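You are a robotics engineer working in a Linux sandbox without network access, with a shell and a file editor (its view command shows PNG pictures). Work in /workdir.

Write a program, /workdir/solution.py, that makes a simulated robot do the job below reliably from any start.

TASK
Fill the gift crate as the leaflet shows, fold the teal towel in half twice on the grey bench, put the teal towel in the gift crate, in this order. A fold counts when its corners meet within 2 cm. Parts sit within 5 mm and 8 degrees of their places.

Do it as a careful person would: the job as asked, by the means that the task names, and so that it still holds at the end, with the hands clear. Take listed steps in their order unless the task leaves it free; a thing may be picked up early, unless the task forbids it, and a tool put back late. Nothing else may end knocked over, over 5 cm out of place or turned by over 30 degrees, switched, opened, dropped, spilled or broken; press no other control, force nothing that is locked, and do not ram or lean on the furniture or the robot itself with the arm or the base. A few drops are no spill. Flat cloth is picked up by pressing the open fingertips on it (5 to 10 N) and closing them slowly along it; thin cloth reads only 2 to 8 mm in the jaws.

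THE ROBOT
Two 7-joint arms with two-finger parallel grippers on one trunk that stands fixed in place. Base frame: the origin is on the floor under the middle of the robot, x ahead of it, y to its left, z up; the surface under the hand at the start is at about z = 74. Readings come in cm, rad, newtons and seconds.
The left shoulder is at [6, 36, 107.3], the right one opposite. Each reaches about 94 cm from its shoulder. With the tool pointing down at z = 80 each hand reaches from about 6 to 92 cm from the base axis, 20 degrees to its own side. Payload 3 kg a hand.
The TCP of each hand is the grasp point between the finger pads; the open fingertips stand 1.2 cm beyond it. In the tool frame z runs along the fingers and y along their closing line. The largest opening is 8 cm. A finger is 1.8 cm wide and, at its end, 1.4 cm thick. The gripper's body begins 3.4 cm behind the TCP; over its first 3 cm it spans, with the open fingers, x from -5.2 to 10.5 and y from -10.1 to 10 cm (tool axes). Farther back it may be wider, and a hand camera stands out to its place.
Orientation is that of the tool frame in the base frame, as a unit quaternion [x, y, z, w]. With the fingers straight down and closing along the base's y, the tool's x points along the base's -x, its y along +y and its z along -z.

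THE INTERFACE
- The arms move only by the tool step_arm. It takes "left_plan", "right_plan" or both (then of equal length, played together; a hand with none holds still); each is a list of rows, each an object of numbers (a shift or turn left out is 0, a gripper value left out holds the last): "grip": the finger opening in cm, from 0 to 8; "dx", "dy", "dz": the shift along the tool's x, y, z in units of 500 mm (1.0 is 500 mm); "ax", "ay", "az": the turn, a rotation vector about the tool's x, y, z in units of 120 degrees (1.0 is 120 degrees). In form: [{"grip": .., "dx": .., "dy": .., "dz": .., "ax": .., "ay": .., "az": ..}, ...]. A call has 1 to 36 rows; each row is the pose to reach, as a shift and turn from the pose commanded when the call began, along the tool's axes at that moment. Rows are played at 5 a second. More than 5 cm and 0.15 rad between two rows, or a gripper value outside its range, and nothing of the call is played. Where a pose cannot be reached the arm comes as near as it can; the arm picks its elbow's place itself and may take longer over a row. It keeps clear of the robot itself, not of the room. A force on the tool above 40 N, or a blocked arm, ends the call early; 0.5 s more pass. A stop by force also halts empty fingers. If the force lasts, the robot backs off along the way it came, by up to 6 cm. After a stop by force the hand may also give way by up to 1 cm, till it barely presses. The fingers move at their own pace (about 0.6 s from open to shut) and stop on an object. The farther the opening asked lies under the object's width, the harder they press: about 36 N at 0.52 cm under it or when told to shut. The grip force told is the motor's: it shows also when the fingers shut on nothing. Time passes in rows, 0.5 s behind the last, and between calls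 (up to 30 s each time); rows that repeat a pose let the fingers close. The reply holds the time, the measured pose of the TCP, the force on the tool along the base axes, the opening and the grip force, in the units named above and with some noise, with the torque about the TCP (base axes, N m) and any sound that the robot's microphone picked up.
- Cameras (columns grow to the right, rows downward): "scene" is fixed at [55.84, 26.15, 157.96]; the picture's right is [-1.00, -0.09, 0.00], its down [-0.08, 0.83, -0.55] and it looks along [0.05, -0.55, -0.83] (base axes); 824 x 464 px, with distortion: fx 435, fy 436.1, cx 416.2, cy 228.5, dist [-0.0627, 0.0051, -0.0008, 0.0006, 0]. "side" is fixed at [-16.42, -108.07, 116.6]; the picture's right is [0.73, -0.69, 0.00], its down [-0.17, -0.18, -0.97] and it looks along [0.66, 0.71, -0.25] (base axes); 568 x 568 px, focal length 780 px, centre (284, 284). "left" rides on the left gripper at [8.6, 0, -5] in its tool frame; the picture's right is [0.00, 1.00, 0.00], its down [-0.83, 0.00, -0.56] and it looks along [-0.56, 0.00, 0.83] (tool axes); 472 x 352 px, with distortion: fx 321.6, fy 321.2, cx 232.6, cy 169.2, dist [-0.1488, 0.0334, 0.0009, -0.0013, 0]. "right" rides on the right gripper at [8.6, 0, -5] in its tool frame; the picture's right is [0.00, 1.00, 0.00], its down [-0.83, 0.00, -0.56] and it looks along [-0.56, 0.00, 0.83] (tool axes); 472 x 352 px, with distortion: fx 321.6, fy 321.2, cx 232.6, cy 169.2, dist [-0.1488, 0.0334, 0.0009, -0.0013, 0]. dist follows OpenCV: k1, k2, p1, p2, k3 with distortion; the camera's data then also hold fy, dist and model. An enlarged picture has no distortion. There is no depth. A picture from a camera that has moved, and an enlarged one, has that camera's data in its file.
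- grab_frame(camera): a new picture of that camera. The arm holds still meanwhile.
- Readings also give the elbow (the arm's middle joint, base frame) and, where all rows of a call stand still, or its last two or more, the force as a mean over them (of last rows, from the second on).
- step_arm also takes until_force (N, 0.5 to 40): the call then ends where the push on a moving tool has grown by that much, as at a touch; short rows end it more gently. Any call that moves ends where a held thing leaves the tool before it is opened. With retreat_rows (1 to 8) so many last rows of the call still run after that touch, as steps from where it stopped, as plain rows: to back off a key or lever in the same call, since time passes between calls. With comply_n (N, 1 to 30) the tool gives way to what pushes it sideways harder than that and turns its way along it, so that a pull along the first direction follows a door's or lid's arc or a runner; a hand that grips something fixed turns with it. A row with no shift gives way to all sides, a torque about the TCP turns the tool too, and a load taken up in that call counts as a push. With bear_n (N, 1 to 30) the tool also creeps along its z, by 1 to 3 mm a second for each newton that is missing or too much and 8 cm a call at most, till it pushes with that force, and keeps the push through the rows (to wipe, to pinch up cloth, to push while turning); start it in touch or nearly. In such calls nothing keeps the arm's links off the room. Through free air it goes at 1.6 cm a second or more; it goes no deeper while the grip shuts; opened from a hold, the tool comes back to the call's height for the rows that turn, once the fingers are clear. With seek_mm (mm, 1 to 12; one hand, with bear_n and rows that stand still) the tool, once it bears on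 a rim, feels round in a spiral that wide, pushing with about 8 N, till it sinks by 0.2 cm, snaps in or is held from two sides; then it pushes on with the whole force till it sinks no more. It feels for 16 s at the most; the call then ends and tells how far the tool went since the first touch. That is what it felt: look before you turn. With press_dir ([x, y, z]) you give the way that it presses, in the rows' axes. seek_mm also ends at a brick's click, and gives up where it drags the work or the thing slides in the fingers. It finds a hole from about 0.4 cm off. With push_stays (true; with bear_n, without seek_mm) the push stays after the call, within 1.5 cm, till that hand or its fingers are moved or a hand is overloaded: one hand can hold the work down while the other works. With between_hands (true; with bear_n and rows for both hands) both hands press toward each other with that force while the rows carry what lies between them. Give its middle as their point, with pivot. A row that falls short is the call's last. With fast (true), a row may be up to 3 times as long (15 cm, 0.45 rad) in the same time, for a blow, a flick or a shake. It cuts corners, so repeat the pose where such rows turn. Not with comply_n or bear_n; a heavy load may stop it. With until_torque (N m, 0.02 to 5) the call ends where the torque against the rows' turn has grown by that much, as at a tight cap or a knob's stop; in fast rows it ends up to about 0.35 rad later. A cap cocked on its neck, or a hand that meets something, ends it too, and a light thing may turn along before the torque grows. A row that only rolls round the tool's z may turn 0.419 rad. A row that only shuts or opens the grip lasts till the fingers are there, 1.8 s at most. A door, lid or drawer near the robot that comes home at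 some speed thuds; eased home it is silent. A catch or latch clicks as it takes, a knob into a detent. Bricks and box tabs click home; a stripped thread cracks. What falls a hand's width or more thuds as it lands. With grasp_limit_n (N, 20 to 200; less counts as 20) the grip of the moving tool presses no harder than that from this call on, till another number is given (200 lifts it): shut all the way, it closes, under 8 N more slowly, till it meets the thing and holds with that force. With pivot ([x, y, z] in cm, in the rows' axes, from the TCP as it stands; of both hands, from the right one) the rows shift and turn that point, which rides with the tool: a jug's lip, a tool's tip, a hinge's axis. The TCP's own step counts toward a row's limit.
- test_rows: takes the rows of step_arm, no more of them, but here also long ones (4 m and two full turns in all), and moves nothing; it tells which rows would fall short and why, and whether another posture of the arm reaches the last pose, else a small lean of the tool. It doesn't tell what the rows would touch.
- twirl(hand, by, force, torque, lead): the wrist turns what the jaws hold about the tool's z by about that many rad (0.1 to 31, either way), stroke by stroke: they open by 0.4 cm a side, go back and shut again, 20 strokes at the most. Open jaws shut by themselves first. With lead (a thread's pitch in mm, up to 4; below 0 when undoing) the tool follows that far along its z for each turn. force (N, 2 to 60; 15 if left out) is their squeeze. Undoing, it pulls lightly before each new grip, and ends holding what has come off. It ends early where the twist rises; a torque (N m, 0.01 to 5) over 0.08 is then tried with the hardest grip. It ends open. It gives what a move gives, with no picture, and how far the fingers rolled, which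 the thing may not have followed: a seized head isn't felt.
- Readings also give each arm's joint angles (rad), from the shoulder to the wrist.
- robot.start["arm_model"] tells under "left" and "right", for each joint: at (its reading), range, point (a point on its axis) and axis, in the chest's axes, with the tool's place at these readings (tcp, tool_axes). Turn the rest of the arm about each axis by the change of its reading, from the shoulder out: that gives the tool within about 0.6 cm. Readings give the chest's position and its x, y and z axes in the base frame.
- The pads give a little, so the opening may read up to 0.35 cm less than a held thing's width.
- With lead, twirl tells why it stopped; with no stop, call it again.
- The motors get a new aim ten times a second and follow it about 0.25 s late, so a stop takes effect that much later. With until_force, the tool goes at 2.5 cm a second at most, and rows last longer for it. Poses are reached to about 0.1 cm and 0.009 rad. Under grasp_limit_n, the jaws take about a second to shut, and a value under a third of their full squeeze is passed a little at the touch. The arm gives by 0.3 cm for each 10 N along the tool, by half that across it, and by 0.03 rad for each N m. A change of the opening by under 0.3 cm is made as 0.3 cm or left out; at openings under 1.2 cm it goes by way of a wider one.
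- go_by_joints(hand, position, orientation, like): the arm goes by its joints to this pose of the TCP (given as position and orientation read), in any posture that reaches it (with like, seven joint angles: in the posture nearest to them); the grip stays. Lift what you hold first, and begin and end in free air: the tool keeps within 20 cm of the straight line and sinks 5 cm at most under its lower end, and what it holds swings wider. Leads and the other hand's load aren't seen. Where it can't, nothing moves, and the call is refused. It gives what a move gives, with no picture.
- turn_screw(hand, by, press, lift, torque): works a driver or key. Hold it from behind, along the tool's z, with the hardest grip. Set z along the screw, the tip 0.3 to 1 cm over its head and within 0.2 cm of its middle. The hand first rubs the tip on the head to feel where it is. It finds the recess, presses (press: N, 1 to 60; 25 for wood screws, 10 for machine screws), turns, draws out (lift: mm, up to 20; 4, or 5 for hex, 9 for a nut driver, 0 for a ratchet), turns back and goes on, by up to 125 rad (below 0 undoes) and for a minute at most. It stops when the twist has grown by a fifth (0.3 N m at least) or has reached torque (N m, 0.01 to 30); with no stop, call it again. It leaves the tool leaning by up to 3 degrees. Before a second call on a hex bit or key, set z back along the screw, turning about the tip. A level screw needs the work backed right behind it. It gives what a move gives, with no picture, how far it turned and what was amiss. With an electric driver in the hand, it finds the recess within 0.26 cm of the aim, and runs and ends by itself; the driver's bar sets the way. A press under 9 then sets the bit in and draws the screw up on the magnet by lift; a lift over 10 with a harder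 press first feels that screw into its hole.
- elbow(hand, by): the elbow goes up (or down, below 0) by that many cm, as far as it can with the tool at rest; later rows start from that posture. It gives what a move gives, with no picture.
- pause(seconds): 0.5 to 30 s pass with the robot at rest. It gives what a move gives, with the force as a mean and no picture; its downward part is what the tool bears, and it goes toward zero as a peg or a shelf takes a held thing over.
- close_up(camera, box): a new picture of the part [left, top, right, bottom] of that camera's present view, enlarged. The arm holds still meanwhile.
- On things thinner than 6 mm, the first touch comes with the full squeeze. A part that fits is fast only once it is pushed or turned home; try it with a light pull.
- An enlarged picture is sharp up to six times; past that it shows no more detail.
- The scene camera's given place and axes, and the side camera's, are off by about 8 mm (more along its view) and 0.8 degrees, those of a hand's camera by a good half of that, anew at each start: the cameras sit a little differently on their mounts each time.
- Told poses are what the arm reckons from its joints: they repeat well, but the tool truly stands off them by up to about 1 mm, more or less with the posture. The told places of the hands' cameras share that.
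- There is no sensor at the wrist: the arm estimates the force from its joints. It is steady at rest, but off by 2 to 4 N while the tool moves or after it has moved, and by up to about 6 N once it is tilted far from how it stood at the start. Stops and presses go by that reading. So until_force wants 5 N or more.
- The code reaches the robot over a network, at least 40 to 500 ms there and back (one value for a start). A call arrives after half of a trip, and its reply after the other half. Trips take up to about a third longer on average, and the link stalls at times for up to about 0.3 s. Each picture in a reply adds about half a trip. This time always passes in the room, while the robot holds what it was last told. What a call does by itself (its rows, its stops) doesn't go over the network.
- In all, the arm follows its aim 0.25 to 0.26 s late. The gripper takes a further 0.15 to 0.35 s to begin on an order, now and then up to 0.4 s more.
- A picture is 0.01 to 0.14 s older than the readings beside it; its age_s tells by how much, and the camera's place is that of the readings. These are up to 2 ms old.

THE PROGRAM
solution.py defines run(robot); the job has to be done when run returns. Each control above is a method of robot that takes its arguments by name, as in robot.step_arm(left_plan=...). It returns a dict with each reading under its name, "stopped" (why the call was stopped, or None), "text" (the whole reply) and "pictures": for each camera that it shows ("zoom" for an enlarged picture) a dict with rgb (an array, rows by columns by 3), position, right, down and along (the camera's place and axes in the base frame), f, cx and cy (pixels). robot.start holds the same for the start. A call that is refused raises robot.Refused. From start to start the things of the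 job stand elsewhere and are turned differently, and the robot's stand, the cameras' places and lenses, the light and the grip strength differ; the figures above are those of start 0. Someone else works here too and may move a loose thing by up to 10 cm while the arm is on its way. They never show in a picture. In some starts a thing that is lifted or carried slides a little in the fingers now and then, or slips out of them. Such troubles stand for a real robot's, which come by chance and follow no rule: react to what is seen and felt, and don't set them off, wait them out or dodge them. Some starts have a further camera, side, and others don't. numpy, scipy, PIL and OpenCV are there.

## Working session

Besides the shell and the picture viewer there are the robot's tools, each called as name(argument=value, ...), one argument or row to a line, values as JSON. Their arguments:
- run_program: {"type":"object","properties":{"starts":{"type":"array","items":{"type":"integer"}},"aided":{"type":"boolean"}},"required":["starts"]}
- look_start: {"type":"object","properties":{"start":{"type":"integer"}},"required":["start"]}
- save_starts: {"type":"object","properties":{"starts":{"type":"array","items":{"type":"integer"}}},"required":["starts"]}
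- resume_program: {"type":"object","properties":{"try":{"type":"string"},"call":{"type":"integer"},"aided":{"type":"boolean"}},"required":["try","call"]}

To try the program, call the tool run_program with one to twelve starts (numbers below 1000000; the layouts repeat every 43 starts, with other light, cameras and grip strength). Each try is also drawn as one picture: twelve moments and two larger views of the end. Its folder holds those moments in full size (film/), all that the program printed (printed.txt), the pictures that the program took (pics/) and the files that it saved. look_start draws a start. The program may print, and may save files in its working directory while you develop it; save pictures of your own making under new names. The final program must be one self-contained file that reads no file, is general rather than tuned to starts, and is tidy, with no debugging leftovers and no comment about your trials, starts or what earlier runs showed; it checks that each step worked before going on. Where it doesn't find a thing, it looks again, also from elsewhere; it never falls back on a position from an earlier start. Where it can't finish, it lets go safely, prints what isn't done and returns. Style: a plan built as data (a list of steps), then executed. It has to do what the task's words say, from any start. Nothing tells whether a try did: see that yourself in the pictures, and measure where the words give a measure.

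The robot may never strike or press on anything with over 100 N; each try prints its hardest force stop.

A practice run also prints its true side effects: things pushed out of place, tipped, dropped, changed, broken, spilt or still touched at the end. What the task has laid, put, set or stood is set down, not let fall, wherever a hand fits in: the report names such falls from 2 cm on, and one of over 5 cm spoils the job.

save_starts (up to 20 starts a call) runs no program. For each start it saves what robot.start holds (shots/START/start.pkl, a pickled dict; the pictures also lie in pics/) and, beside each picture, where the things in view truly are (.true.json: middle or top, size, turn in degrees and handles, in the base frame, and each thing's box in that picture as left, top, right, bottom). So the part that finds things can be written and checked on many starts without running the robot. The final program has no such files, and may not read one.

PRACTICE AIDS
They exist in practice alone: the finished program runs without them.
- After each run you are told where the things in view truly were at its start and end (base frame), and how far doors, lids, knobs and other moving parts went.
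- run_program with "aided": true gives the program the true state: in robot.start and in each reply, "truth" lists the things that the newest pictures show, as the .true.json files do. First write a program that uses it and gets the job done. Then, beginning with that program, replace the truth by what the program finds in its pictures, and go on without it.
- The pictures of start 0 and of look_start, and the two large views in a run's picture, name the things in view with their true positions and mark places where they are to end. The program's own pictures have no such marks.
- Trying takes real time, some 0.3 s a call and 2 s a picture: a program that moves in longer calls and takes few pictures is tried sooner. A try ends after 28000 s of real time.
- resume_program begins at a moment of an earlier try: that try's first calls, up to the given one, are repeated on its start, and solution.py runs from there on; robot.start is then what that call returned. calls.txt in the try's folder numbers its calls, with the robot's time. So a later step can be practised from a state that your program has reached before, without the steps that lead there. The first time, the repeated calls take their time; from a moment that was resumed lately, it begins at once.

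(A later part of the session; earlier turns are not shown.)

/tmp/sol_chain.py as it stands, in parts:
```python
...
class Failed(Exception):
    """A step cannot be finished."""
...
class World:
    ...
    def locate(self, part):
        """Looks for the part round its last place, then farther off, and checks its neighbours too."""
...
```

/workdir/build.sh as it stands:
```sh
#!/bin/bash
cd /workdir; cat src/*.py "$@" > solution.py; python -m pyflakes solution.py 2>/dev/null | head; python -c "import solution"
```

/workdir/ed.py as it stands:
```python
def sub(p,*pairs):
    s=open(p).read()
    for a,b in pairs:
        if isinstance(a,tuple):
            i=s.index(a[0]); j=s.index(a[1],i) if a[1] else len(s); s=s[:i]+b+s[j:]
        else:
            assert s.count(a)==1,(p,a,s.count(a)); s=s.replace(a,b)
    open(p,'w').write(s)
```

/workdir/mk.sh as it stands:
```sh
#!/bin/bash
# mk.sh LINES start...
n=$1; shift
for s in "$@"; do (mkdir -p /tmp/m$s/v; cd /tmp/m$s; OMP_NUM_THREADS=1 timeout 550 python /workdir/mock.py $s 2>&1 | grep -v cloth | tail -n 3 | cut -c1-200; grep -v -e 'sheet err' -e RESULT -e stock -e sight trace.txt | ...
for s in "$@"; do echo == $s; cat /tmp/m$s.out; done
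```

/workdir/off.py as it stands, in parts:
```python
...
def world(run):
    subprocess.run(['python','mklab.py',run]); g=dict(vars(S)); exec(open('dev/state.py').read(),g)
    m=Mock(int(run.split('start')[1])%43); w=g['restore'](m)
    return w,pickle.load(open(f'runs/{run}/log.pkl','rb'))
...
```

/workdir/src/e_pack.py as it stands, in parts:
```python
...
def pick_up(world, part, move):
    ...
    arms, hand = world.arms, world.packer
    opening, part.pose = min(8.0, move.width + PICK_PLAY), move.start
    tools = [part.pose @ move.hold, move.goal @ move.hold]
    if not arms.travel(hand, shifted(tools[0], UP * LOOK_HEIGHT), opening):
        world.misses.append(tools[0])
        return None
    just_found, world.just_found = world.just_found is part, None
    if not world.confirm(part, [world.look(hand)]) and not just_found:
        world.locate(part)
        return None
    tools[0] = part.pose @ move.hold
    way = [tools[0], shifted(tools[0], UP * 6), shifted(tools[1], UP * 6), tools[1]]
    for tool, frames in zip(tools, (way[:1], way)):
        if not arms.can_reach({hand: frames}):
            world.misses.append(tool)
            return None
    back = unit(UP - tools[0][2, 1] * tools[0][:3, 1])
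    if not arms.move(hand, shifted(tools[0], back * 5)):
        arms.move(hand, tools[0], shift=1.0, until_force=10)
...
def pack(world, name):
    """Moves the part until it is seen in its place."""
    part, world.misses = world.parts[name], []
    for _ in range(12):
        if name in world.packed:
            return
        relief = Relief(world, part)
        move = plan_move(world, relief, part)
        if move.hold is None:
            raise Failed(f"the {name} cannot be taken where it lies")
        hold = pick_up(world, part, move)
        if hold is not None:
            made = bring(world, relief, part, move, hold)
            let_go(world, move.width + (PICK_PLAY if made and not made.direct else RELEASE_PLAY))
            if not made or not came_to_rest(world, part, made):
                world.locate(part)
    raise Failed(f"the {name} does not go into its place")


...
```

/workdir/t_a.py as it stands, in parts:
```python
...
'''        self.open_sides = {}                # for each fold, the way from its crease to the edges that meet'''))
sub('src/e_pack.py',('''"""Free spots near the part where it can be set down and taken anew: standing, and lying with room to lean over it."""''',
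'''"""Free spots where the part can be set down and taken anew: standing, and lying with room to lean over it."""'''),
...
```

View /workdir/v/a.png

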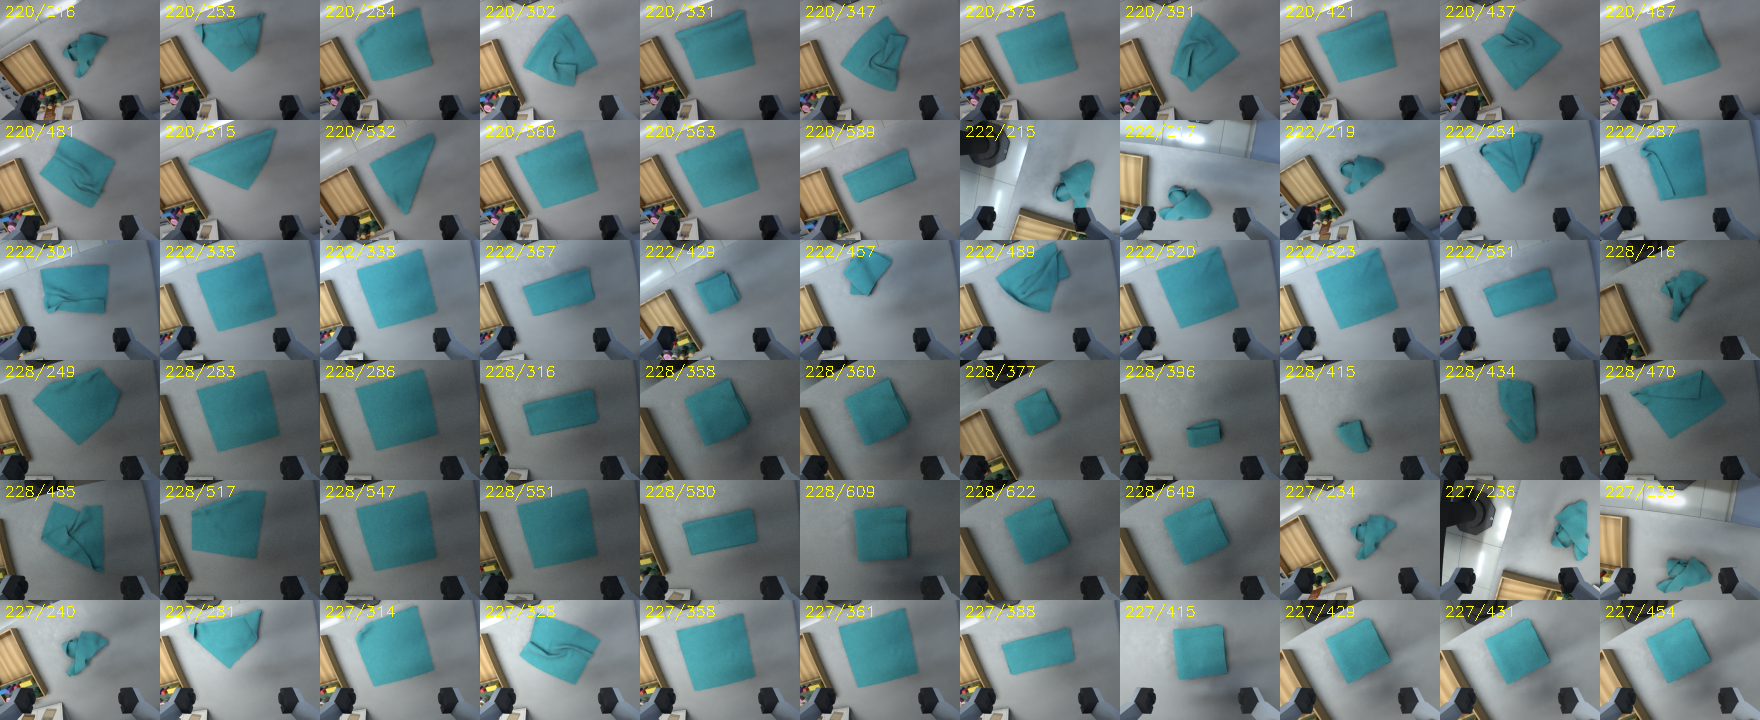

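```bash
cd /workdir && grep -B4 -A4 "STOP \['hover'\]" runs/073_*/trace.txt | cut -c1-330; grep -B2 -A2 -h "still wound" runs/073_start1[34]*/trace.txt | cut -c1-150 | head -40
```

```text
runs/073_start158/trace.txt-543|1186   SHOVED 147/147 [-12.73  -8.07]
runs/073_start158/trace.txt-546|1192   still wound left
runs/073_start158/trace.txt-548|1194 see L1 area 518 [26.38 29.64] gap 11.4 open 0.61 top 77.2 LOG 77
runs/073_start158/trace.txt-548|1194 chose -19.8 (-1, -1, 6.0) [('l', -1, 12, 12, 179), ('r', 1, 24, 6, 179)] 
runs/073_start158/trace.txt:549|1203   STOP ['hover'] stopped in row 25 (left hand): the arm was blocked (arm near the other arm); the commanded pose is now the mea ([39.51, 63.53, 89.03], [13.4, 41.39, 138.61], [-0.4, -0.6, 0.2]) ([24.99, 29.8, 89.18], [23.5, -15.0, 125.08], [4.4, -0.1, -2.1])
runs/073_start158/trace.txt-549|1203   q3 right 0.8 ['hover'] st ey-15 tw-15
runs/073_start158/trace.txt-549|1203   no hover
runs/073_start158/trace.txt-550|1204   elbow right
runs/073_start158/trace.txt-551|1205   elbow right
200|443 pinch [('left', 0.46, 75.51, 0, 0, -131), ('right', 0.44, 75.48, 0, 0, -9)]
208|458 stretch 23.7 24.0
220|480   still wound right
224|488 see L1 area 861 [29.69 30.15] gap 0.9 open 1.0 top 75.2 LOG 49
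224|488 chose 2.0 far -2 [('l', -1, 24, 0, -1), ('r', 1, 12, 12, -1)] drag 4
--
630|1349 pinch [('left', 0.66, 75.75, 0, 0, -99), ('right', 0.88, 75.58, 0, 0, 25)]
639|1364 stretch 23.7 26.5
651|1385   still wound right
655|1393 see L1 area 270 [14.19 30.59] gap 7.0 open 0.31 top 79.1 LOG 97
655|1393 chose -16.6 (-1, 1, 1.0) [('l', 1, 12, 0, 178), ('r', -1, 24, 0, 178)] 
--
674|1444 pinch [('left', 0.77, 75.74, 0, 0, -80), ('right', 0.86, 75.76, 0, 0, 49)]
682|1459 stretch 25.1 26.6
694|1480   still wound right
698|1488 see L1 area 280 [14.19 31.07] gap 5.7 open 0.33 top 79.3 LOG 99
698|1488 chose -14.5 (-1, 1, 1.0) [('l', 1, 12, 0, 178), ('r', -1, 24, 0, 178)] 
--
719|1544 pinch [('left', 0.81, 75.74, 0, 0, -86), ('right', 0.86, 75.88, 0, 0, 43)]
728|1560 stretch 24.8 27.3
740|1583   still wound right
744|1591 see L1 area 305 [14.42 30.06] gap 5.9 open 0.35 top 77.5 LOG 101
744|1591 chose -13.9 (-1, 1, 1.0) [('l', 1, 12, 0, 178), ('r', -1, 24, 0, 178)] 
--
839|1806 pinch [('left', 0.33, 75.52, 0, 0, -116), ('right', 0.42, 75.46, 0, 0, 11)]
847|1820 stretch 24.6 25.1
859|1842   still wound right
863|1850 see L1 area 868 [29.9  30.06] gap 0.6 open 0.99 top 75.0 LOG 106
863|1850 chose 2.9 far -1 [('l', -1, 24, 0, -1), ('r', 1, 12, 18, -1)] drag 4
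--
166|366 chose -9.6 shove [('l', -1, 0, 0, 292)] 
175|393   SHOVED 158/157 [-15.92   6.83]
178|398   still wound left
180|400 see L1 area 250 [17.47 20.71] gap 6.5 open 0.29 top 79.1 LOG 49
180|400 chose -12.1 (-1, -1, 1.0) [('l', -1, 12, 0, 180), ('r', 1, 24, 0, 180)] 
--
350|765   q3 right 2.8 ['relocate_crate'] el ey-12 tw-58
351|766   SHORT ['relocate_crate']
351|766   still wound right
352|770   q3 right 2.3 ['relocate_crate'] st ey-23 tw-30
```

```bash
cd /workdir && python - <<'E'
from ed import sub
sub('src/e_pack.py',('''            raise Failed(f"the {name} cannot be taken where it lies")
''','''            world.locate(part)
            continue
'''),('the {name} does not go into its place','the {name} cannot be brought into its place'))
E
./build.sh; ls -d runs/*start33 runs/*start76 runs/*start119 runs/*start162 2>/dev/null; f=$(ls -d runs/07*start{33,76,119,162} 2>/dev/null | tail -1); grep -vE "q3|elbow" $f/trace.txt | cut -c1-170 | head -70
```

```text
runs/026_start33
runs/028_start33
runs/070_start33
19|27 stock left worst (0.2417824058330768, 'gift card')
21|40   SHORT []
24|44   SHORT []
38|65 see L1 area 201 [13.64 23.62] gap 6.5 open 0.24 top 79.8 LOG 14
42|70 site [23. 40.] 0 front [54.05 19.45] 44.6 [True, True]
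44|79 see L1 area 199 [13.62 23.71] gap 7.0 open 0.24 top 79.8 LOG 17
44|79 chose -10.5 shove [('l', 1, 0, 0, 148)] 
53|104   SHOVED 149 [-21.55  -2.46]
56|109   still wound left
58|111 see L1 area 245 [17.87 21.8 ] gap 5.7 open 0.3 top 79.3 LOG 18
58|111 no option
58|111 chose 0.0 None [('l', -1, 24, 0, 44)] 
63|126 pinch [('left', 0.46, 75.71, 0, 0, -43)]
72|143   hung
75|147 see L1 area 384 [20.97 30.91] gap 14.1 open 0.45 top 78.6 LOG 19
75|147 chose -17.2 shove [('l', 1, 0, 0, 122)] 
84|171   SHOVED 122 [ -7.77 -17.56]
89|177 see L1 area 437 [22.9 29. ] gap 14.2 open 0.51 top 78.0 LOG 20
89|177 no option
89|177 chose 0.0 None [('l', -1, 24, 0, 44)] 
94|191 pinch [('left', 0.96, 76.71, 0, 0, -35)]
103|208   hung
106|212 see L1 area 270 [14.19 23.71] gap 3.5 open 0.31 top 78.0 LOG 21
106|212 chose -11.0 shove [('l', 1, 0, 0, 63)] 
115|233   SHOVED -72 [-10.98 -13.92]
118|237 see L1 area 276 [15.55 22.94] gap 2.5 open 0.32 top 77.9 LOG 22
118|237 no option
118|237 chose 0.0 None [('l', 1, 24, 0, 44)] 
123|253 pinch [('left', 1.25, 76.13, 0, 0, -63)]
132|270   hung
135|274 see L1 area 242 [19.48 20.38] gap 6.8 open 0.29 top 80.8 LOG 23
135|274 chose -10.3 shove [('l', 1, 0, 0, 107)] 
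144|293   SHOVED 17 [ -5.37 -11.42]
147|296 see L1 area 246 [19.77 20.73] gap 7.5 open 0.3 top 79.4 LOG 24
147|296 no option
147|296 chose 0.0 None [('l', -1, 24, 0, 44)] 
152|309 pinch [('left', 1.09, 76.42, 0, 0, -42)]
162|327   hung
165|331 see L1 area 290 [16.56 26.33] gap 7.4 open 0.34 top 79.5 LOG 25
165|331 chose -12.4 shove [('l', 1, 0, 0, 104)] 
174|352   SHOVED 15 [-18.52 -13.92]
179|358 see L1 area 358 [16.8  31.01] gap 6.7 open 0.43 top 78.4 LOG 26
179|358 no option
179|358 chose 1.0 None [('l', -1, 24, 0, 44)] 
184|376 pinch [('left', 0.0, 76.07, 0, 18, -167)]
186|380   PUT DOWN
186|380   hung
189|386 see L1 area 363 [17.11 30.86] gap 6.9 open 0.44 top 78.9 LOG 27
189|386 chose -12.9 shove [('l', 1, 0, 0, 35)] 
198|407   SHOVED -54 [-3.53  3.16]
201|412   still wound left
203|415 see L1 area 405 [15.9  34.13] gap 5.7 open 0.48 top 78.8 LOG 28
203|415 no option
203|415 chose 0.0 None [('l', 1, 24, 0, 44)] 
208|431 pinch [('left', 0.59, 76.06, 0, 0, -67)]
219|449   hung
222|453 see L1 area 321 [13.53 31.63] gap 5.3 open 0.38 top 77.8 LOG 29
222|453 chose -13.3 shove [('l', 1, 0, 0, 40)] 
231|473   SHOVED -49 [-6.44 -7.57]
234|477 see L1 area 329 [14.15 31.02] gap 5.7 open 0.39 top 77.9 LOG 30
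234|477 no option
234|477 chose 0.4 None [('l', -1, 24, 0, 44)] 
239|491 pinch [('left', 0.53, 75.98, 0, -12, -45)]
249|510   hung
252|514 see L1 area 304 [15.53 28.88] gap 6.5 open 0.36 top 78.8 LOG 31
252|514 chose -13.0 shove [('l', 1, 0, 0, 121)] 
261|536   SHOVED 76 [-11.58  -7.68]
266|542 see L1 area 309 [15.87 28.65] gap 6.4 open 0.37 top 77.7 LOG 32
266|542 no option
266|542 chose 0.0 None [('l', 1, 24, 0, 44)] 
```

```bash
cd /workdir && ./build.sh dev/hook.py dev/towel.py && ./mk.sh 200 0 17 | grep -iE "error|Traceback|line |Trouble|carried|SPOILED"; ./build.sh && cp solution.py bak/clean_076.py && rm -rf bak/src15 && cp -r src bak/src15 && wc -l solution.py && python -c "import ast;ast.parse(open('solution.py').read())" && awk 'length>120' solution.py | wc -l; python -m pyflakes solution.py 2>&1 | head
```

```text
Trouble: the towel does not come flat.
SPOILED the towel's corners lie 2.1 cm apart
Trouble: the towel does not come flat.
SPOILED the towel's corners lie 2.3 cm apart
2532 solution.py
0
python3.13: No module named pyflakes
```

run_program(
  starts=[231,232,233,234,235,236,237,238,239,240,241,242],
)

```text
start 231: the program ran to its end; ended at 1195 s after 604 calls; force stops 0; side effects: none; picture: runs/076_start231/film.png
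truly, at the start (base frame, cm): gift crate middle [65.9, -20.0, 76.5], turned -87.0 degrees; small shampoo bottle middle [67.9, -42.7, 78.8], turned -90.0 degrees; small body wash bottle middle [73.6, -39.5, 78.8], turned -90.0 degrees; small lotion bottle middle [67.9, -36.3, 78.8], turned -90.0 degrees; hand cream jar middle [51.2, -36.8, 76.6], turned -90.0 degrees; guest soap carton middle [62.2, -39.5, 77.5], turned -90.0 degrees; lip balm middle [56.9, -48.3, 77.3], turned -16.0 degrees; scent roller middle [57.0, -35.3, 78.4], turned -90.0 degrees; nail brush carton middle [48.4, -48.3, 76.6], turned -130.0 degrees; gift card middle [78.9, -39.5, 78.9], turned -90.0 degrees; teal towel middle [62.7, 11.0, 76.1], its own corners [[57.3, 5.9, 75.5], [59.5, 13.7, 74.2], [56.2, 8.8, 74.3], [77.0, 6.5, 74.4]], 23% lying open; grey bench top [83.5, -33.5, 74.0], turned -90.0 degrees; gift crate top [59.4, -20.4, 74.6], turned -87.0 degrees; toiletries holder middle [64.1, -39.5, 75.7], turned -90.0 degrees
truly, at the end (base frame, cm): gift crate middle [65.8, -20.0, 76.5], turned -87.0 degrees; small shampoo bottle middle [77.9, -11.3, 79.4], turned 8.0 degrees; small body wash bottle middle [78.2, -16.1, 79.4], turned -142.0 degrees; small lotion bottle middle [78.4, -20.9, 79.4], turned -25.0 degrees; hand cream jar middle [78.7, -26.8, 77.2], turned -134.0 degrees; guest soap carton middle [71.9, -12.7, 78.1], turned 94.0 degrees; lip balm middle [72.3, -18.0, 78.3], turned 17.0 degrees; scent roller middle [72.4, -21.5, 79.0], turned 16.0 degrees; nail brush carton middle [72.7, -26.8, 77.6], turned -86.0 degrees; gift card middle [82.4, -19.1, 81.3], turned -87.0 degrees; teal towel middle [59.6, -19.3, 75.9], its own corners [[65.9, -11.8, 75.4], [66.4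, -11.6, 76.4], [67.1, -12.9, 77.2], [66.1, -12.1, 74.9]], 26% lying open; gift crate top [59.3, -20.4, 74.6], turned -87.0 degrees
All steps were carried out.

start 232: the program ran to its end; ended at 810 s after 445 calls; force stops 0; side effects: none; picture: runs/076_start232/film.png
truly, at the start (base frame, cm): gift crate middle [74.8, -19.1, 76.5], turned -87.0 degrees; small shampoo bottle middle [77.9, -42.7, 78.8], turned -90.0 degrees; small body wash bottle middle [83.6, -39.5, 78.8], turned -90.0 degrees; small lotion bottle middle [77.9, -36.3, 78.8], turned -90.0 degrees; hand cream jar middle [61.2, -36.8, 76.6], turned -90.0 degrees; guest soap carton middle [72.2, -39.5, 77.5], turned -90.0 degrees; lip balm middle [65.3, -47.8, 77.3], turned 84.0 degrees; scent roller middle [67.0, -35.3, 78.4], turned -90.0 degrees; nail brush carton middle [60.0, -48.1, 76.6], turned -160.0 degrees; gift card middle [88.9, -39.5, 78.9], turned -90.0 degrees; teal towel middle [75.3, 7.7, 76.2], its own corners [[68.3, 5.7, 76.4], [74.4, 11.9, 74.2], [67.7, 9.9, 74.3], [85.5, -2.9, 74.3]], 24% lying open; grey bench top [93.5, -33.5, 74.0], turned -90.0 degrees; gift crate top [68.4, -19.5, 74.6], turned -87.0 degrees; toiletries holder middle [74.1, -39.5, 75.7], turned -90.0 degrees
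truly, at the end (base frame, cm): gift crate middle [75.2, -20.2, 76.5], turned -85.0 degrees; small shampoo bottle middle [86.8, -10.9, 79.4], turned -107.0 degrees; small body wash bottle middle [87.3, -15.8, 79.4], turned -23.0 degrees; small lotion bottle middle [87.9, -20.6, 79.4], turned -16.0 degrees; hand cream jar middle [88.4, -26.3, 77.2], turned -97.0 degrees; guest soap carton middle [81.1, -12.6, 78.1], turned 95.0 degrees; lip balm middle [81.6, -17.9, 78.3], turned 110.0 degrees; scent roller middle [81.8, -21.4, 79.0], turned -32.0 degrees; nail brush carton middle [82.3, -26.7, 77.6], turned -85.0 degrees; gift card middle [92.0, -18.6, 81.3], turned -85.0 degrees; teal towel middle [68.8, -19.5, 75.9], its own corners [[61.1, -12.5, 76.4], [61.4, -13.6, 77.0], [61.5, -13.3, 74.9], [61.3, -12.9, 75.7]], 26% lying open; gift crate top [68.7, -20.8, 74.6], turned -85.0 degrees
All steps were carried out.

start 233: the program ran to its end; ended at 913 s after 501 calls; force stops 0; side effects: none; picture: runs/076_start233/film.png
truly, at the start (base frame, cm): gift crate middle [59.4, -19.9, 76.5], turned -88.0 degrees; small shampoo bottle middle [62.9, -42.7, 78.8], turned -90.0 degrees; small body wash bottle middle [68.6, -39.5, 78.8], turned -90.0 degrees; small lotion bottle middle [75.9, -47.5, 78.4], turned -56.0 degrees; hand cream jar middle [46.2, -36.8, 76.6], turned -90.0 degrees; guest soap carton middle [57.2, -39.5, 77.5], turned -90.0 degrees; lip balm middle [44.0, -51.4, 77.3], turned 8.0 degrees; scent roller middle [52.0, -35.3, 78.4], turned -90.0 degrees; nail brush carton middle [52.0, -42.0, 77.0], turned -90.0 degrees; gift card middle [73.9, -39.5, 78.9], turned -90.0 degrees; teal towel middle [62.4, 16.8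, 76.4], its own corners [[56.5, 12.6, 75.8], [60.6, 19.8, 74.3], [55.7, 22.8, 76.8], [74.5, 9.1, 74.5]], 23% lying open; grey bench top [78.5, -33.5, 74.0], turned -90.0 degrees; gift crate top [52.9, -20.2, 74.6], turned -88.0 degrees
truly, at the end (base frame, cm): gift crate middle [59.3, -19.9, 76.5], turned -88.0 degrees; small shampoo bottle middle [71.6, -11.4, 79.4], turned 13.0 degrees; small body wash bottle middle [71.7, -16.2, 79.4], turned -148.0 degrees; small lotion bottle middle [71.9, -21.2, 79.4], turned -5.0 degrees; hand cream jar middle [72.0, -26.9, 77.2], turned -66.0 degrees; guest soap carton middle [65.6, -12.8, 78.1], turned 92.0 degrees; lip balm middle [65.7, -18.1, 78.3], turned 45.0 degrees; scent roller middle [65.8, -21.6, 79.0], turned -25.0 degrees; nail brush carton middle [66.0, -26.7, 77.6], turned -88.0 degrees; gift card middle [75.9, -19.4, 81.3], turned -88.0 degrees; teal towel middle [53.1, -19.3, 75.9], its own corners [[59.7, -12.4, 75.6], [60.4, -12.5, 74.9], [61.2, -13.4, 76.7], [60.1, -12.2, 76.1]], 26% lying open; grey bench top [78.5, -33.5, 74.0], turned -90.0 degrees; gift crate top [52.8, -20.2, 74.6], turned -88.0 degrees; toiletries holder middle [59.1, -39.5, 75.7], turned -90.0 degrees
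All steps were carried out.

start 234: the program ran to its end; ended at 770 s after 405 calls; force stops 0; side effects: none; picture: runs/076_start234/film.png
truly, at the start (base frame, cm): gift crate middle [59.3, -14.5, 76.5], turned -90.0 degrees; small shampoo bottle middle [62.9, -37.7, 78.8], turned -90.0 degrees; small body wash bottle middle [68.6, -34.5, 78.8], turned -90.0 degrees; small lotion bottle middle [62.9, -31.3, 78.8], turned -90.0 degrees; hand cream jar middle [46.2, -31.8, 76.6], turned -90.0 degrees; guest soap carton middle [57.2, -34.5, 77.5], turned -90.0 degrees; lip balm middle [46.2, -38.5, 77.7], turned -90.0 degrees; scent roller middle [52.0, -30.3, 78.4], turned -90.0 degrees; nail brush carton middle [52.0, -37.0, 77.0], turned -90.0 degrees; gift card middle [73.9, -34.5, 78.9], turned -90.0 degrees; teal towel middle [61.1, 20.4, 76.3], its own corners [[54.8, 17.4, 75.5], [59.4, 23.7, 74.2], [54.7, 24.6, 76.1], [72.5, 12.5, 74.3]], 22% lying open; grey bench top [78.5, -28.5, 74.0], turned -90.0 degrees; gift crate top [52.8, -14.5, 74.6], turned -90.0 degrees
truly, at the end (base frame, cm): gift crate middle [59.2, -14.5, 76.5], turned -90.0 degrees; small shampoo bottle middle [71.8, -6.4, 79.4], turned 5.0 degrees; small body wash bottle middle [71.7, -11.3, 79.4], turned -148.0 degrees; small lotion bottle middle [71.7, -16.2, 79.4], turned -33.0 degrees; hand cream jar middle [71.8, -21.8, 77.2], turned -97.0 degrees; guest soap carton middle [65.7, -7.6, 78.1], turned -90.0 degrees; lip balm middle [65.7, -12.8, 78.3], turned -67.0 degrees; scent roller middle [65.7, -16.5, 79.0], turned -40.0 degrees; nail brush carton middle [65.7, -21.7, 77.6], turned 90.0 degrees; gift card middle [75.7, -14.6, 81.3],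 turned -90.0 degrees; teal towel middle [53.1, -14.0, 75.9], its own corners [[60.0, -7.8, 75.4], [60.3, -8.1, 74.9], [61.3, -8.1, 76.7], [61.0, -7.0, 76.3]], 27% lying open; grey bench top [78.5, -28.5, 74.0], turned -90.0 degrees; gift crate top [52.7, -14.5, 74.6], turned -90.0 degrees
All steps were carried out.

start 235: the program ran to its end; ended at 1327 s after 657 calls; force stops 0; side effects: none; picture: runs/076_start235/film.png
truly, at the start (base frame, cm): gift crate middle [72.8, -18.7, 76.5], turned -92.0 degrees; small shampoo bottle middle [77.9, -42.7, 78.8], turned -90.0 degrees; small body wash bottle middle [83.6, -39.5, 78.8], turned -90.0 degrees; small lotion bottle middle [77.9, -36.3, 78.8], turned -90.0 degrees; hand cream jar middle [61.2, -36.8, 76.6], turned -90.0 degrees; guest soap carton middle [72.2, -39.5, 77.5], turned -90.0 degrees; lip balm middle [71.2, -46.5, 77.3], turned -149.0 degrees; scent roller middle [67.0, -35.3, 78.4], turned -90.0 degrees; nail brush carton middle [67.0, -42.0, 77.0], turned -90.0 degrees; gift card middle [88.9, -39.5, 78.9], turned -90.0 degrees; teal towel middle [71.9, 14.0, 76.2], its own corners [[65.6, 9.8, 75.9], [69.4, 17.3, 74.2], [63.4, 16.4, 74.3], [83.8, 6.0, 74.4]], 24% lying open; gift crate top [66.3, -18.5, 74.6], turned -92.0 degrees
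truly, at the end (base frame, cm): gift crate middle [72.8, -19.1, 76.5], turned -91.0 degrees; small shampoo bottle middle [85.5, -11.4, 79.4], turned -111.0 degrees; small body wash bottle middle [85.4, -16.2, 79.4], turned -135.0 degrees; small lotion bottle middle [85.3, -21.0, 79.4], turned -33.0 degrees; hand cream jar middle [85.1, -26.8, 77.2], turned -77.0 degrees; guest soap carton middle [79.4, -12.3, 78.1], turned 89.0 degrees; lip balm middle [79.3, -17.6, 78.3], turned -82.0 degrees; scent roller middle [79.2, -21.2, 79.0], turned -30.0 degrees; nail brush carton middle [79.1, -26.3, 77.6], turned -91.0 degrees; gift card middle [89.4, -19.5, 81.3], turned -91.0 degrees; teal towel middle [66.2, -18.0, 75.9], its own corners [[59.3, -11.7, 74.9], [58.9, -11.7, 76.6], [58.6, -10.9, 76.0], [59.2, -10.9, 75.4]], 26% lying open; grey bench top [93.5, -33.5, 74.0], turned -90.0 degrees; gift crate top [66.3, -19.0, 74.6], turned -91.0 degrees
All steps were carried out.

start 236: the program ran to its end; ended at 690 s after 385 calls; force stops 0; side effects: none; picture: runs/076_start236/film.png
truly, at the start (base frame, cm): gift crate middle [55.2, -5.1, 76.5], turned -87.0 degrees; small shampoo bottle middle [57.9, -27.7, 78.8], turned -90.0 degrees; small body wash bottle middle [63.6, -24.5, 78.8], turned -90.0 degrees; small lotion bottle middle [57.9, -21.3, 78.8], turned -90.0 degrees; hand cream jar middle [41.2, -21.8, 76.6], turned -90.0 degrees; guest soap carton middle [52.2, -24.5, 77.5], turned -90.0 degrees; lip balm middle [41.2, -28.5, 77.7], turned -90.0 degrees; scent roller middle [47.0, -20.3, 78.4], turned -90.0 degrees; nail brush carton middle [47.0, -27.0, 77.0], turned -90.0 degrees; gift card middle [68.9, -24.5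, 78.9], turned -90.0 degrees; teal towel middle [51.1, 26.4, 76.1], its own corners [[48.2, 15.6, 74.4], [48.9, 29.5, 74.2], [44.3, 30.4, 74.9], [60.8, 17.0, 74.3]], 25% lying open; grey bench top [73.5, -18.5, 74.0], turned -90.0 degrees; gift crate top [48.7, -5.4, 74.6], turned -87.0 degrees; toiletries holder middle [54.1, -24.5, 75.7], turned -90.0 degrees; gift set leaflet middle [87.4, -6.5, 87.3], turned -85.0 degrees
truly, at the end (base frame, cm): gift crate middle [55.2, -5.1, 76.5], turned -87.0 degrees; small shampoo bottle middle [67.2, 3.5, 79.4], turned -14.0 degrees; small body wash bottle middle [67.5, -1.3, 79.4], turned -162.0 degrees; small lotion bottle middle [67.7, -6.2, 79.4], turned -19.0 degrees; hand cream jar middle [68.0, -11.9, 77.2], turned -126.0 degrees; guest soap carton middle [61.4, 2.1, 78.1], turned -87.0 degrees; lip balm middle [61.7, -3.1, 78.3], turned -89.0 degrees; scent roller middle [61.7, -6.6, 79.0], turned -52.0 degrees; nail brush carton middle [61.9, -12.0, 77.6], turned -87.0 degrees; gift card middle [71.7, -4.3, 81.3], turned -87.0 degrees; teal towel middle [49.1, -4.2, 75.9], its own corners [[56.4, 2.1, 76.1], [56.6, 2.0, 77.0], [56.5, 2.6, 74.9], [55.9, 2.8, 75.5]], 26% lying open; grey bench top [73.5, -18.5, 74.0], turned -90.0 degrees; gift crate top [48.7, -5.4, 74.6], turned -87.0 degrees
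All steps were carried out.

start 237: the program ran to its end; ended at 1514 s after 806 calls; force stops 1, the hardest at 40 N; side effects: none; picture: runs/076_start237/film.png
truly, at the start (base frame, cm): gift crate middle [60.6, -19.4, 76.5], turned -90.0 degrees; small shampoo bottle middle [62.9, -42.7, 78.8], turned -90.0 degrees; small body wash bottle middle [68.6, -39.5, 78.8], turned -90.0 degrees; small lotion bottle middle [62.9, -36.3, 78.8], turned -90.0 degrees; hand cream jar middle [46.2, -36.8, 76.6], turned -90.0 degrees; guest soap carton middle [57.2, -39.5, 77.5], turned -90.0 degrees; lip balm middle [41.8, -46.6, 77.3], turned 122.0 degrees; scent roller middle [52.0, -35.3, 78.4], turned -90.0 degrees; nail brush carton middle [52.0, -42.0, 77.0], turned -90.0 degrees; gift card middle [73.9, -39.5, 78.9], turned -90.0 degrees; teal towel middle [64.2, 14.9, 76.1], its own corners [[56.9, 12.5, 75.1], [62.5, 19.1, 74.2], [56.2, 18.7, 74.3], [73.8, 4.2, 74.3]], 24% lying open; grey bench top [78.5, -33.5, 74.0], turned -90.0 degrees; gift crate top [54.1, -19.5, 74.6], turned -90.0 degrees; toiletries holder middle [59.1, -39.5, 75.7], turned -90.0 degrees
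truly, at the end (base frame, cm): gift crate middle [60.5, -19.4, 76.5], turned -90.0 degrees; small shampoo bottle middle [72.8, -11.4, 79.4], turned 6.0 degrees; small body wash bottle middle [73.0, -16.2, 79.4], turned -149.0 degrees; small lotion bottle middle [72.9, -21.1, 79.4], turned -27.0 degrees; hand cream jar middle [73.0, -26.7, 77.2], turned -66.0 degrees; guest soap carton middle [66.9, -12.5, 78.1], turned 91.0 degrees; lip balm middle [66.9, -17.7, 78.3], turned 149.0 degrees; scent roller middle [66.9, -21.3, 79.0], turned -34.0 degrees; nail brush carton middle [67.0, -26.6, 77.6], turned 90.0 degrees; gift card middle [77.0, -19.4, 81.3], turned -90.0 degrees; teal towel middle [54.3, -18.8, 75.9], its own corners [[61.7, -12.5, 77.4], [61.9, -12.0, 75.9], [61.4, -12.2, 75.5], [62.0, -12.6, 75.0]], 26% lying open; grey bench top [78.5, -33.5, 74.0], turned -90.0 degrees; gift crate top [54.0, -19.5, 74.6], turned -90.0 degrees; toiletries holder middle [59.1, -39.5, 75.7], turned -90.0 degrees
All steps were carried out.

start 238: the program ran to its end; ended at 1603 s after 824 calls; force stops 35, the hardest at 79 N; side effects: none; picture: runs/076_start238/film.png
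truly, at the start (base frame, cm): gift crate middle [53.2, -18.8, 76.5], turned 94.0 degrees; small shampoo bottle middle [52.9, -42.7, 78.8], turned -90.0 degrees; small body wash bottle middle [58.6, -39.5, 78.8], turned -90.0 degrees; small lotion bottle middle [52.9, -36.3, 78.8], turned -90.0 degrees; hand cream jar middle [36.2, -36.8, 76.6], turned -90.0 degrees; guest soap carton middle [47.2, -39.5, 77.5], turned -90.0 degrees; lip balm middle [43.5, -47.5, 77.3], turned -144.0 degrees; scent roller middle [42.0, -35.3, 78.4], turned -90.0 degrees; nail brush carton middle [42.0, -42.0, 77.0], turned -90.0 degrees; gift card middle [63.9, -39.5, 78.9], turned -90.0 degrees; teal towel middle [53.3, 12.2, 76.2], its own corners [[46.5, 9.5, 77.3], [52.4, 16.5, 74.2], [45.9, 14.2, 74.3], [61.2, 1.1, 74.3]], 24% lying open; grey bench top [68.5, -33.5, 74.0], turned -90.0 degrees; gift crate top [59.7, -18.3, 74.6], turned 94.0 degrees; toiletries holder middle [49.1, -39.5, 75.7], turned -90.0 degrees; gift set leaflet middle [83.9, -27.5, 87.3], turned -89.0 degrees
truly, at the end (base frame, cm): gift crate middle [43.0, -3.6, 76.5], turned 65.0 degrees; small shampoo bottle middle [28.1, -5.7, 79.4], turned -12.0 degrees; small body wash bottle middle [30.2, -1.3, 79.4], turned 9.0 degrees; small lotion bottle middle [32.3, 3.1, 79.4], turned -17.0 degrees; hand cream jar middle [34.7, 8.3, 77.2], turned -86.0 degrees; guest soap carton middle [34.1, -7.3, 78.1], turned 65.0 degrees; lip balm middle [36.3, -2.4, 78.3], turned -118.0 degrees; scent roller middle [37.8, 0.8, 79.0], turned -59.0 degrees; nail brush carton middle [40.0, 5.5, 77.6], turned 65.0 degrees; gift card middle [27.8, 3.3, 81.3], turned -115.0 degrees; teal towel middle [56.1, 33.7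, 76.4], its own corners [[55.9, 35.5, 78.8], [46.0, 32.5, 74.4], [59.2, 29.6, 74.3], [55.2, 40.0, 74.3]], 21% lying open; grey bench top [68.5, -33.5, 74.0], turned -90.0 degrees; gift crate top [48.9, -6.3, 74.6], turned 65.0 degrees; toiletries holder middle [49.0, -39.4, 75.7], turned -90.0 degrees
Trouble: the towel does not come flat.
Not done: spread the towel; fold the towel in half; fold it in half again; push the towel to the crate's side; check that its corners meet; put the towel in the crate; check that it lies inside; check that its corners still meet

start 239: the program ran to its end; ended at 1404 s after 733 calls; force stops 0; side effects: none; picture: runs/076_start239/film.png
truly, at the start (base frame, cm): gift crate middle [59.3, -19.5, 76.5], turned -90.0 degrees; small shampoo bottle middle [62.7, -42.0, 78.8], turned -91.0 degrees; small body wash bottle middle [68.5, -38.9, 78.8], turned -91.0 degrees; small lotion bottle middle [62.9, -35.6, 78.8], turned -91.0 degrees; hand cream jar middle [46.2, -35.7, 76.6], turned -91.0 degrees; guest soap carton middle [57.1, -38.7, 77.5], turned -91.0 degrees; lip balm middle [42.4, -47.7, 77.3], turned 173.0 degrees; scent roller middle [52.0, -34.4, 78.4], turned -91.0 degrees; nail brush carton middle [51.9, -41.1, 77.0], turned -91.0 degrees; gift card middle [73.8, -39.0, 78.9], turned -91.0 degrees; teal towel middle [66.0, 10.0, 76.3], its own corners [[58.3, 6.1, 75.1], [64.0, 13.8, 74.3], [58.6, 12.9, 74.3], [75.7, 1.2, 74.3]], 23% lying open; grey bench top [78.5, -33.5, 74.0], turned -90.0 degrees; gift crate top [52.8, -19.5, 74.6], turned -90.0 degrees; toiletries holder middle [59.0, -38.7, 75.7], turned -91.0 degrees
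truly, at the end (base frame, cm): gift crate middle [59.3, -19.5, 76.5], turned -90.0 degrees; small shampoo bottle middle [71.8, -11.4, 79.4], turned 10.0 degrees; small body wash bottle middle [71.8, -16.2, 79.4], turned -151.0 degrees; small lotion bottle middle [71.8, -21.1, 79.4], turned -25.0 degrees; hand cream jar middle [71.8, -26.9, 77.2], turned -46.0 degrees; guest soap carton middle [65.9, -12.6, 78.1], turned 90.0 degrees; lip balm middle [65.9, -17.7, 78.3], turned -155.0 degrees; scent roller middle [65.8, -21.4, 79.0], turned -32.0 degrees; nail brush carton middle [65.8, -26.7, 77.6], turned -90.0 degrees; gift card middle [75.9, -19.5, 81.3], turned -90.0 degrees; teal towel middle [53.4, -18.1, 75.9], its own corners [[61.0, -11.6, 74.9], [61.1, -11.5, 75.5], [60.3, -11.0, 76.2], [61.2, -12.3, 77.3]], 26% lying open; grey bench top [78.5, -33.5, 74.0], turned -90.0 degrees; gift crate top [52.8, -19.5, 74.6], turned -90.0 degrees; toiletries holder middle [59.0, -38.7, 75.7], turned -91.0 degrees
All steps were carried out.

start 240: the program ran to its end; ended at 80 s after 45 calls; force stops 0; side effects: none; picture: runs/076_start240/film.png
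truly, at the start (base frame, cm): gift crate middle [68.8, -14.2, 76.5], turned -92.0 degrees; small shampoo bottle middle [72.9, -37.7, 78.8], turned -90.0 degrees; small body wash bottle middle [78.6, -34.5, 78.8], turned -90.0 degrees; small lotion bottle middle [72.9, -31.3, 78.8], turned -90.0 degrees; hand cream jar middle [56.2, -31.8, 76.6], turned -90.0 degrees; guest soap carton middle [67.2, -34.5, 77.5], turned -90.0 degrees; lip balm middle [55.8, -42.9, 77.3], turned -123.0 degrees; scent roller middle [62.0, -30.3, 78.4], turned -90.0 degrees; nail brush carton middle [62.0, -37.0, 77.0], turned -90.0 degrees; gift card middle [83.9, -34.5, 78.9], turned -90.0 degrees; teal towel middle [65.9, 15.5, 76.1], its own corners [[59.7, 12.2, 75.9], [63.7, 19.3, 74.2], [58.6, 16.9, 74.3], [76.6, 5.6, 74.4]], 24% lying open; gift crate top [62.3, -14.0, 74.6], turned -92.0 degrees; toiletries holder middle [69.1, -34.5, 75.7], turned -90.0 degrees
truly, at the end (base frame, cm): gift crate middle [67.5, -12.2, 76.5], turned -79.0 degrees; small shampoo bottle middle [73.1, -37.1, 78.8], turned -88.0 degrees; small body wash bottle middle [78.7, -33.7, 78.8], turned -88.0 degrees; small lotion bottle middle [72.9, -30.7, 78.8], turned -88.0 degrees; hand cream jar middle [56.3, -31.7, 76.6], turned -88.0 degrees; guest soap carton middle [67.3, -34.0, 77.5], turned -88.0 degrees; lip balm middle [55.8, -42.9, 77.3], turned -123.0 degrees; scent roller middle [62.0, -30.0, 78.4], turned -88.0 degrees; nail brush carton middle [62.2, -36.7, 77.0], turned -88.0 degrees; gift card middle [51.2, -17.0, 79.1], turned -12.0 degrees; teal towel middle [65.9, 15.5, 76.1], its own corners [[59.7, 12.2, 75.9], [63.7, 19.3, 74.2], [58.6, 16.9, 74.3], [76.6, 5.6, 74.4]],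 24% lying open; gift crate top [61.1, -13.5, 74.6], turned -79.0 degrees
Trouble: the crate was not found again.
Not done: put the gift card in its place; put the hand cream jar in its place; put the lotion bottle in its place; put the body wash bottle in its place; put the shampoo bottle in its place; put the nail brush carton in its place; put the lip balm in its place; put the scent roller in its place; put the soap carton in its place; check the filled crate; choose a place for folding; spread the towel; fold the towel in half; fold it in half again; push the towel to the crate's side; check that its corners meet; put the towel in the crate; check that it lies inside; check that its corners still meet

start 241: the program ran to its end; ended at 240 s after 138 calls; force stops 0; side effects: none; picture: runs/076_start241/film.png
truly, at the start (base frame, cm): gift crate middle [65.9, -15.0, 76.5], turned -89.0 degrees; small shampoo bottle middle [67.9, -37.7, 78.8], turned -90.0 degrees; small body wash bottle middle [73.6, -34.5, 78.8], turned -90.0 degrees; small lotion bottle middle [67.9, -31.3, 78.8], turned -90.0 degrees; hand cream jar middle [51.2, -31.8, 76.6], turned -90.0 degrees; guest soap carton middle [62.2, -34.5, 77.5], turned -90.0 degrees; lip balm middle [51.2, -38.5, 77.7], turned -90.0 degrees; scent roller middle [57.0, -30.3, 78.4], turned -90.0 degrees; nail brush carton middle [60.4, -42.7, 76.6], turned -161.0 degrees; gift card middle [78.9, -34.5, 78.9], turned -90.0 degrees; teal towel middle [62.8, 17.9, 76.3], its own corners [[57.7, 7.6, 74.3], [61.7, 21.6, 74.3], [55.8, 18.9, 74.3], [72.9, 9.0, 74.3]], 24% lying open; grey bench top [83.5, -28.5, 74.0], turned -90.0 degrees; gift crate top [59.4, -15.1, 74.6], turned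 -89.0 degrees; toiletries holder middle [64.0, -34.5, 75.7], turned -90.0 degrees
truly, at the end (base frame, cm): gift crate middle [65.9, -15.0, 76.5], turned -89.0 degrees; small shampoo bottle middle [67.9, -37.7, 78.8], turned -90.0 degrees; small body wash bottle middle [55.9, -16.6, 76.2], turned -179.0 degrees; small lotion bottle middle [78.4, -16.6, 79.4], turned -79.0 degrees; hand cream jar middle [78.5, -22.2, 77.2], turned -115.0 degrees; guest soap carton middle [62.2, -34.5, 77.5], turned -90.0 degrees; lip balm middle [51.2, -38.5, 77.7], turned -90.0 degrees; scent roller middle [57.0, -30.3, 78.4], turned -90.0 degrees; nail brush carton middle [60.4, -42.7, 76.6], turned -161.0 degrees; gift card middle [82.4, -14.7, 81.3], turned -90.0 degrees; teal towel middle [62.8, 17.9, 76.3], its own corners [[57.7, 7.6, 74.3], [61.7, 21.6, 74.3], [55.8, 18.9, 74.3], [72.9, 9.0, 74.3]], 24% lying open; grey bench top [83.5, -28.5, 74.0], turned -90.0 degrees; gift crate top [59.4, -15.1, 74.6], turned -89.0 degrees
Trouble: the body wash bottle was not found.
Not done: put the body wash bottle in its place; put the shampoo bottle in its place; put the nail brush carton in its place; put the lip balm in its place; put the scent roller in its place; put the soap carton in its place; check the filled crate; choose a place for folding; spread the towel; fold the towel in half; fold it in half again; push the towel to the crate's side; check that its corners meet; put the towel in the crate; check that it lies inside; check that its corners still meet

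start 242: the program ran to its end; ended at 622 s after 384 calls; force stops 0; side effects: none; picture: runs/076_start242/film.png
truly, at the start (base frame, cm): gift crate middle [55.3, -14.0, 76.5], turned -89.0 degrees; small shampoo bottle middle [57.9, -37.7, 78.8], turned -90.0 degrees; small body wash bottle middle [63.6, -34.5, 78.8], turned -90.0 degrees; small lotion bottle middle [57.9, -31.3, 78.8], turned -90.0 degrees; hand cream jar middle [41.2, -31.8, 76.6], turned -90.0 degrees; guest soap carton middle [52.2, -34.5, 77.5], turned -90.0 degrees; lip balm middle [39.5, -43.3, 77.3], turned -179.0 degrees; scent roller middle [47.0, -30.3, 78.4], turned -90.0 degrees; nail brush carton middle [47.0, -37.0, 77.0], turned -90.0 degrees; gift card middle [68.9, -34.5, 78.9], turned -90.0 degrees; teal towel middle [48.1, 19.3, 76.1], its own corners [[40.5, 16.5, 75.3], [46.5, 23.7, 74.2], [40.3, 24.7, 74.3], [58.2, 9.2, 74.3]], 26% lying open; grey bench top [73.5, -28.5, 74.0], turned -90.0 degrees; gift crate top [48.8, -14.2, 74.6], turned -89.0 degrees; toiletries holder middle [54.1, -34.5, 75.7], turned -90.0 degrees; gift set leaflet middle [89.6, -31.0, 87.3], turned -96.0 degrees
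truly, at the end (base frame, cm): gift crate middle [55.3, -14.1, 76.5], turned -89.0 degrees; small shampoo bottle middle [67.6, -5.8, 79.4], turned -4.0 degrees; small body wash bottle middle [67.8, -10.5, 79.4], turned -147.0 degrees; small lotion bottle middle [67.9, -15.4, 79.4], turned -22.0 degrees; hand cream jar middle [68.0, -21.2, 77.2], turned -84.0 degrees; guest soap carton middle [61.7, -7.0, 78.1], turned -89.0 degrees; lip balm middle [61.8, -12.1, 78.3], turned -150.0 degrees; scent roller middle [61.8, -15.9, 79.0], turned -40.0 degrees; nail brush carton middle [62.0, -21.1, 77.6], turned -89.0 degrees; gift card middle [71.9, -13.8, 81.3], turned -89.0 degrees; teal towel middle [49.2, -13.3, 75.9], its own corners [[56.1, -6.0, 75.4], [56.2, -6.5, 74.9], [56.9, -7.3, 76.8], [56.7, -6.4, 75.7]], 26% lying open; grey bench top [73.5, -28.5, 74.0], turned -90.0 degrees; gift crate top [48.8, -14.2, 74.6], turned -89.0 degrees; toiletries holder middle [54.1, -34.5, 75.7], turned -90.0 degrees
All steps were carried out.
```

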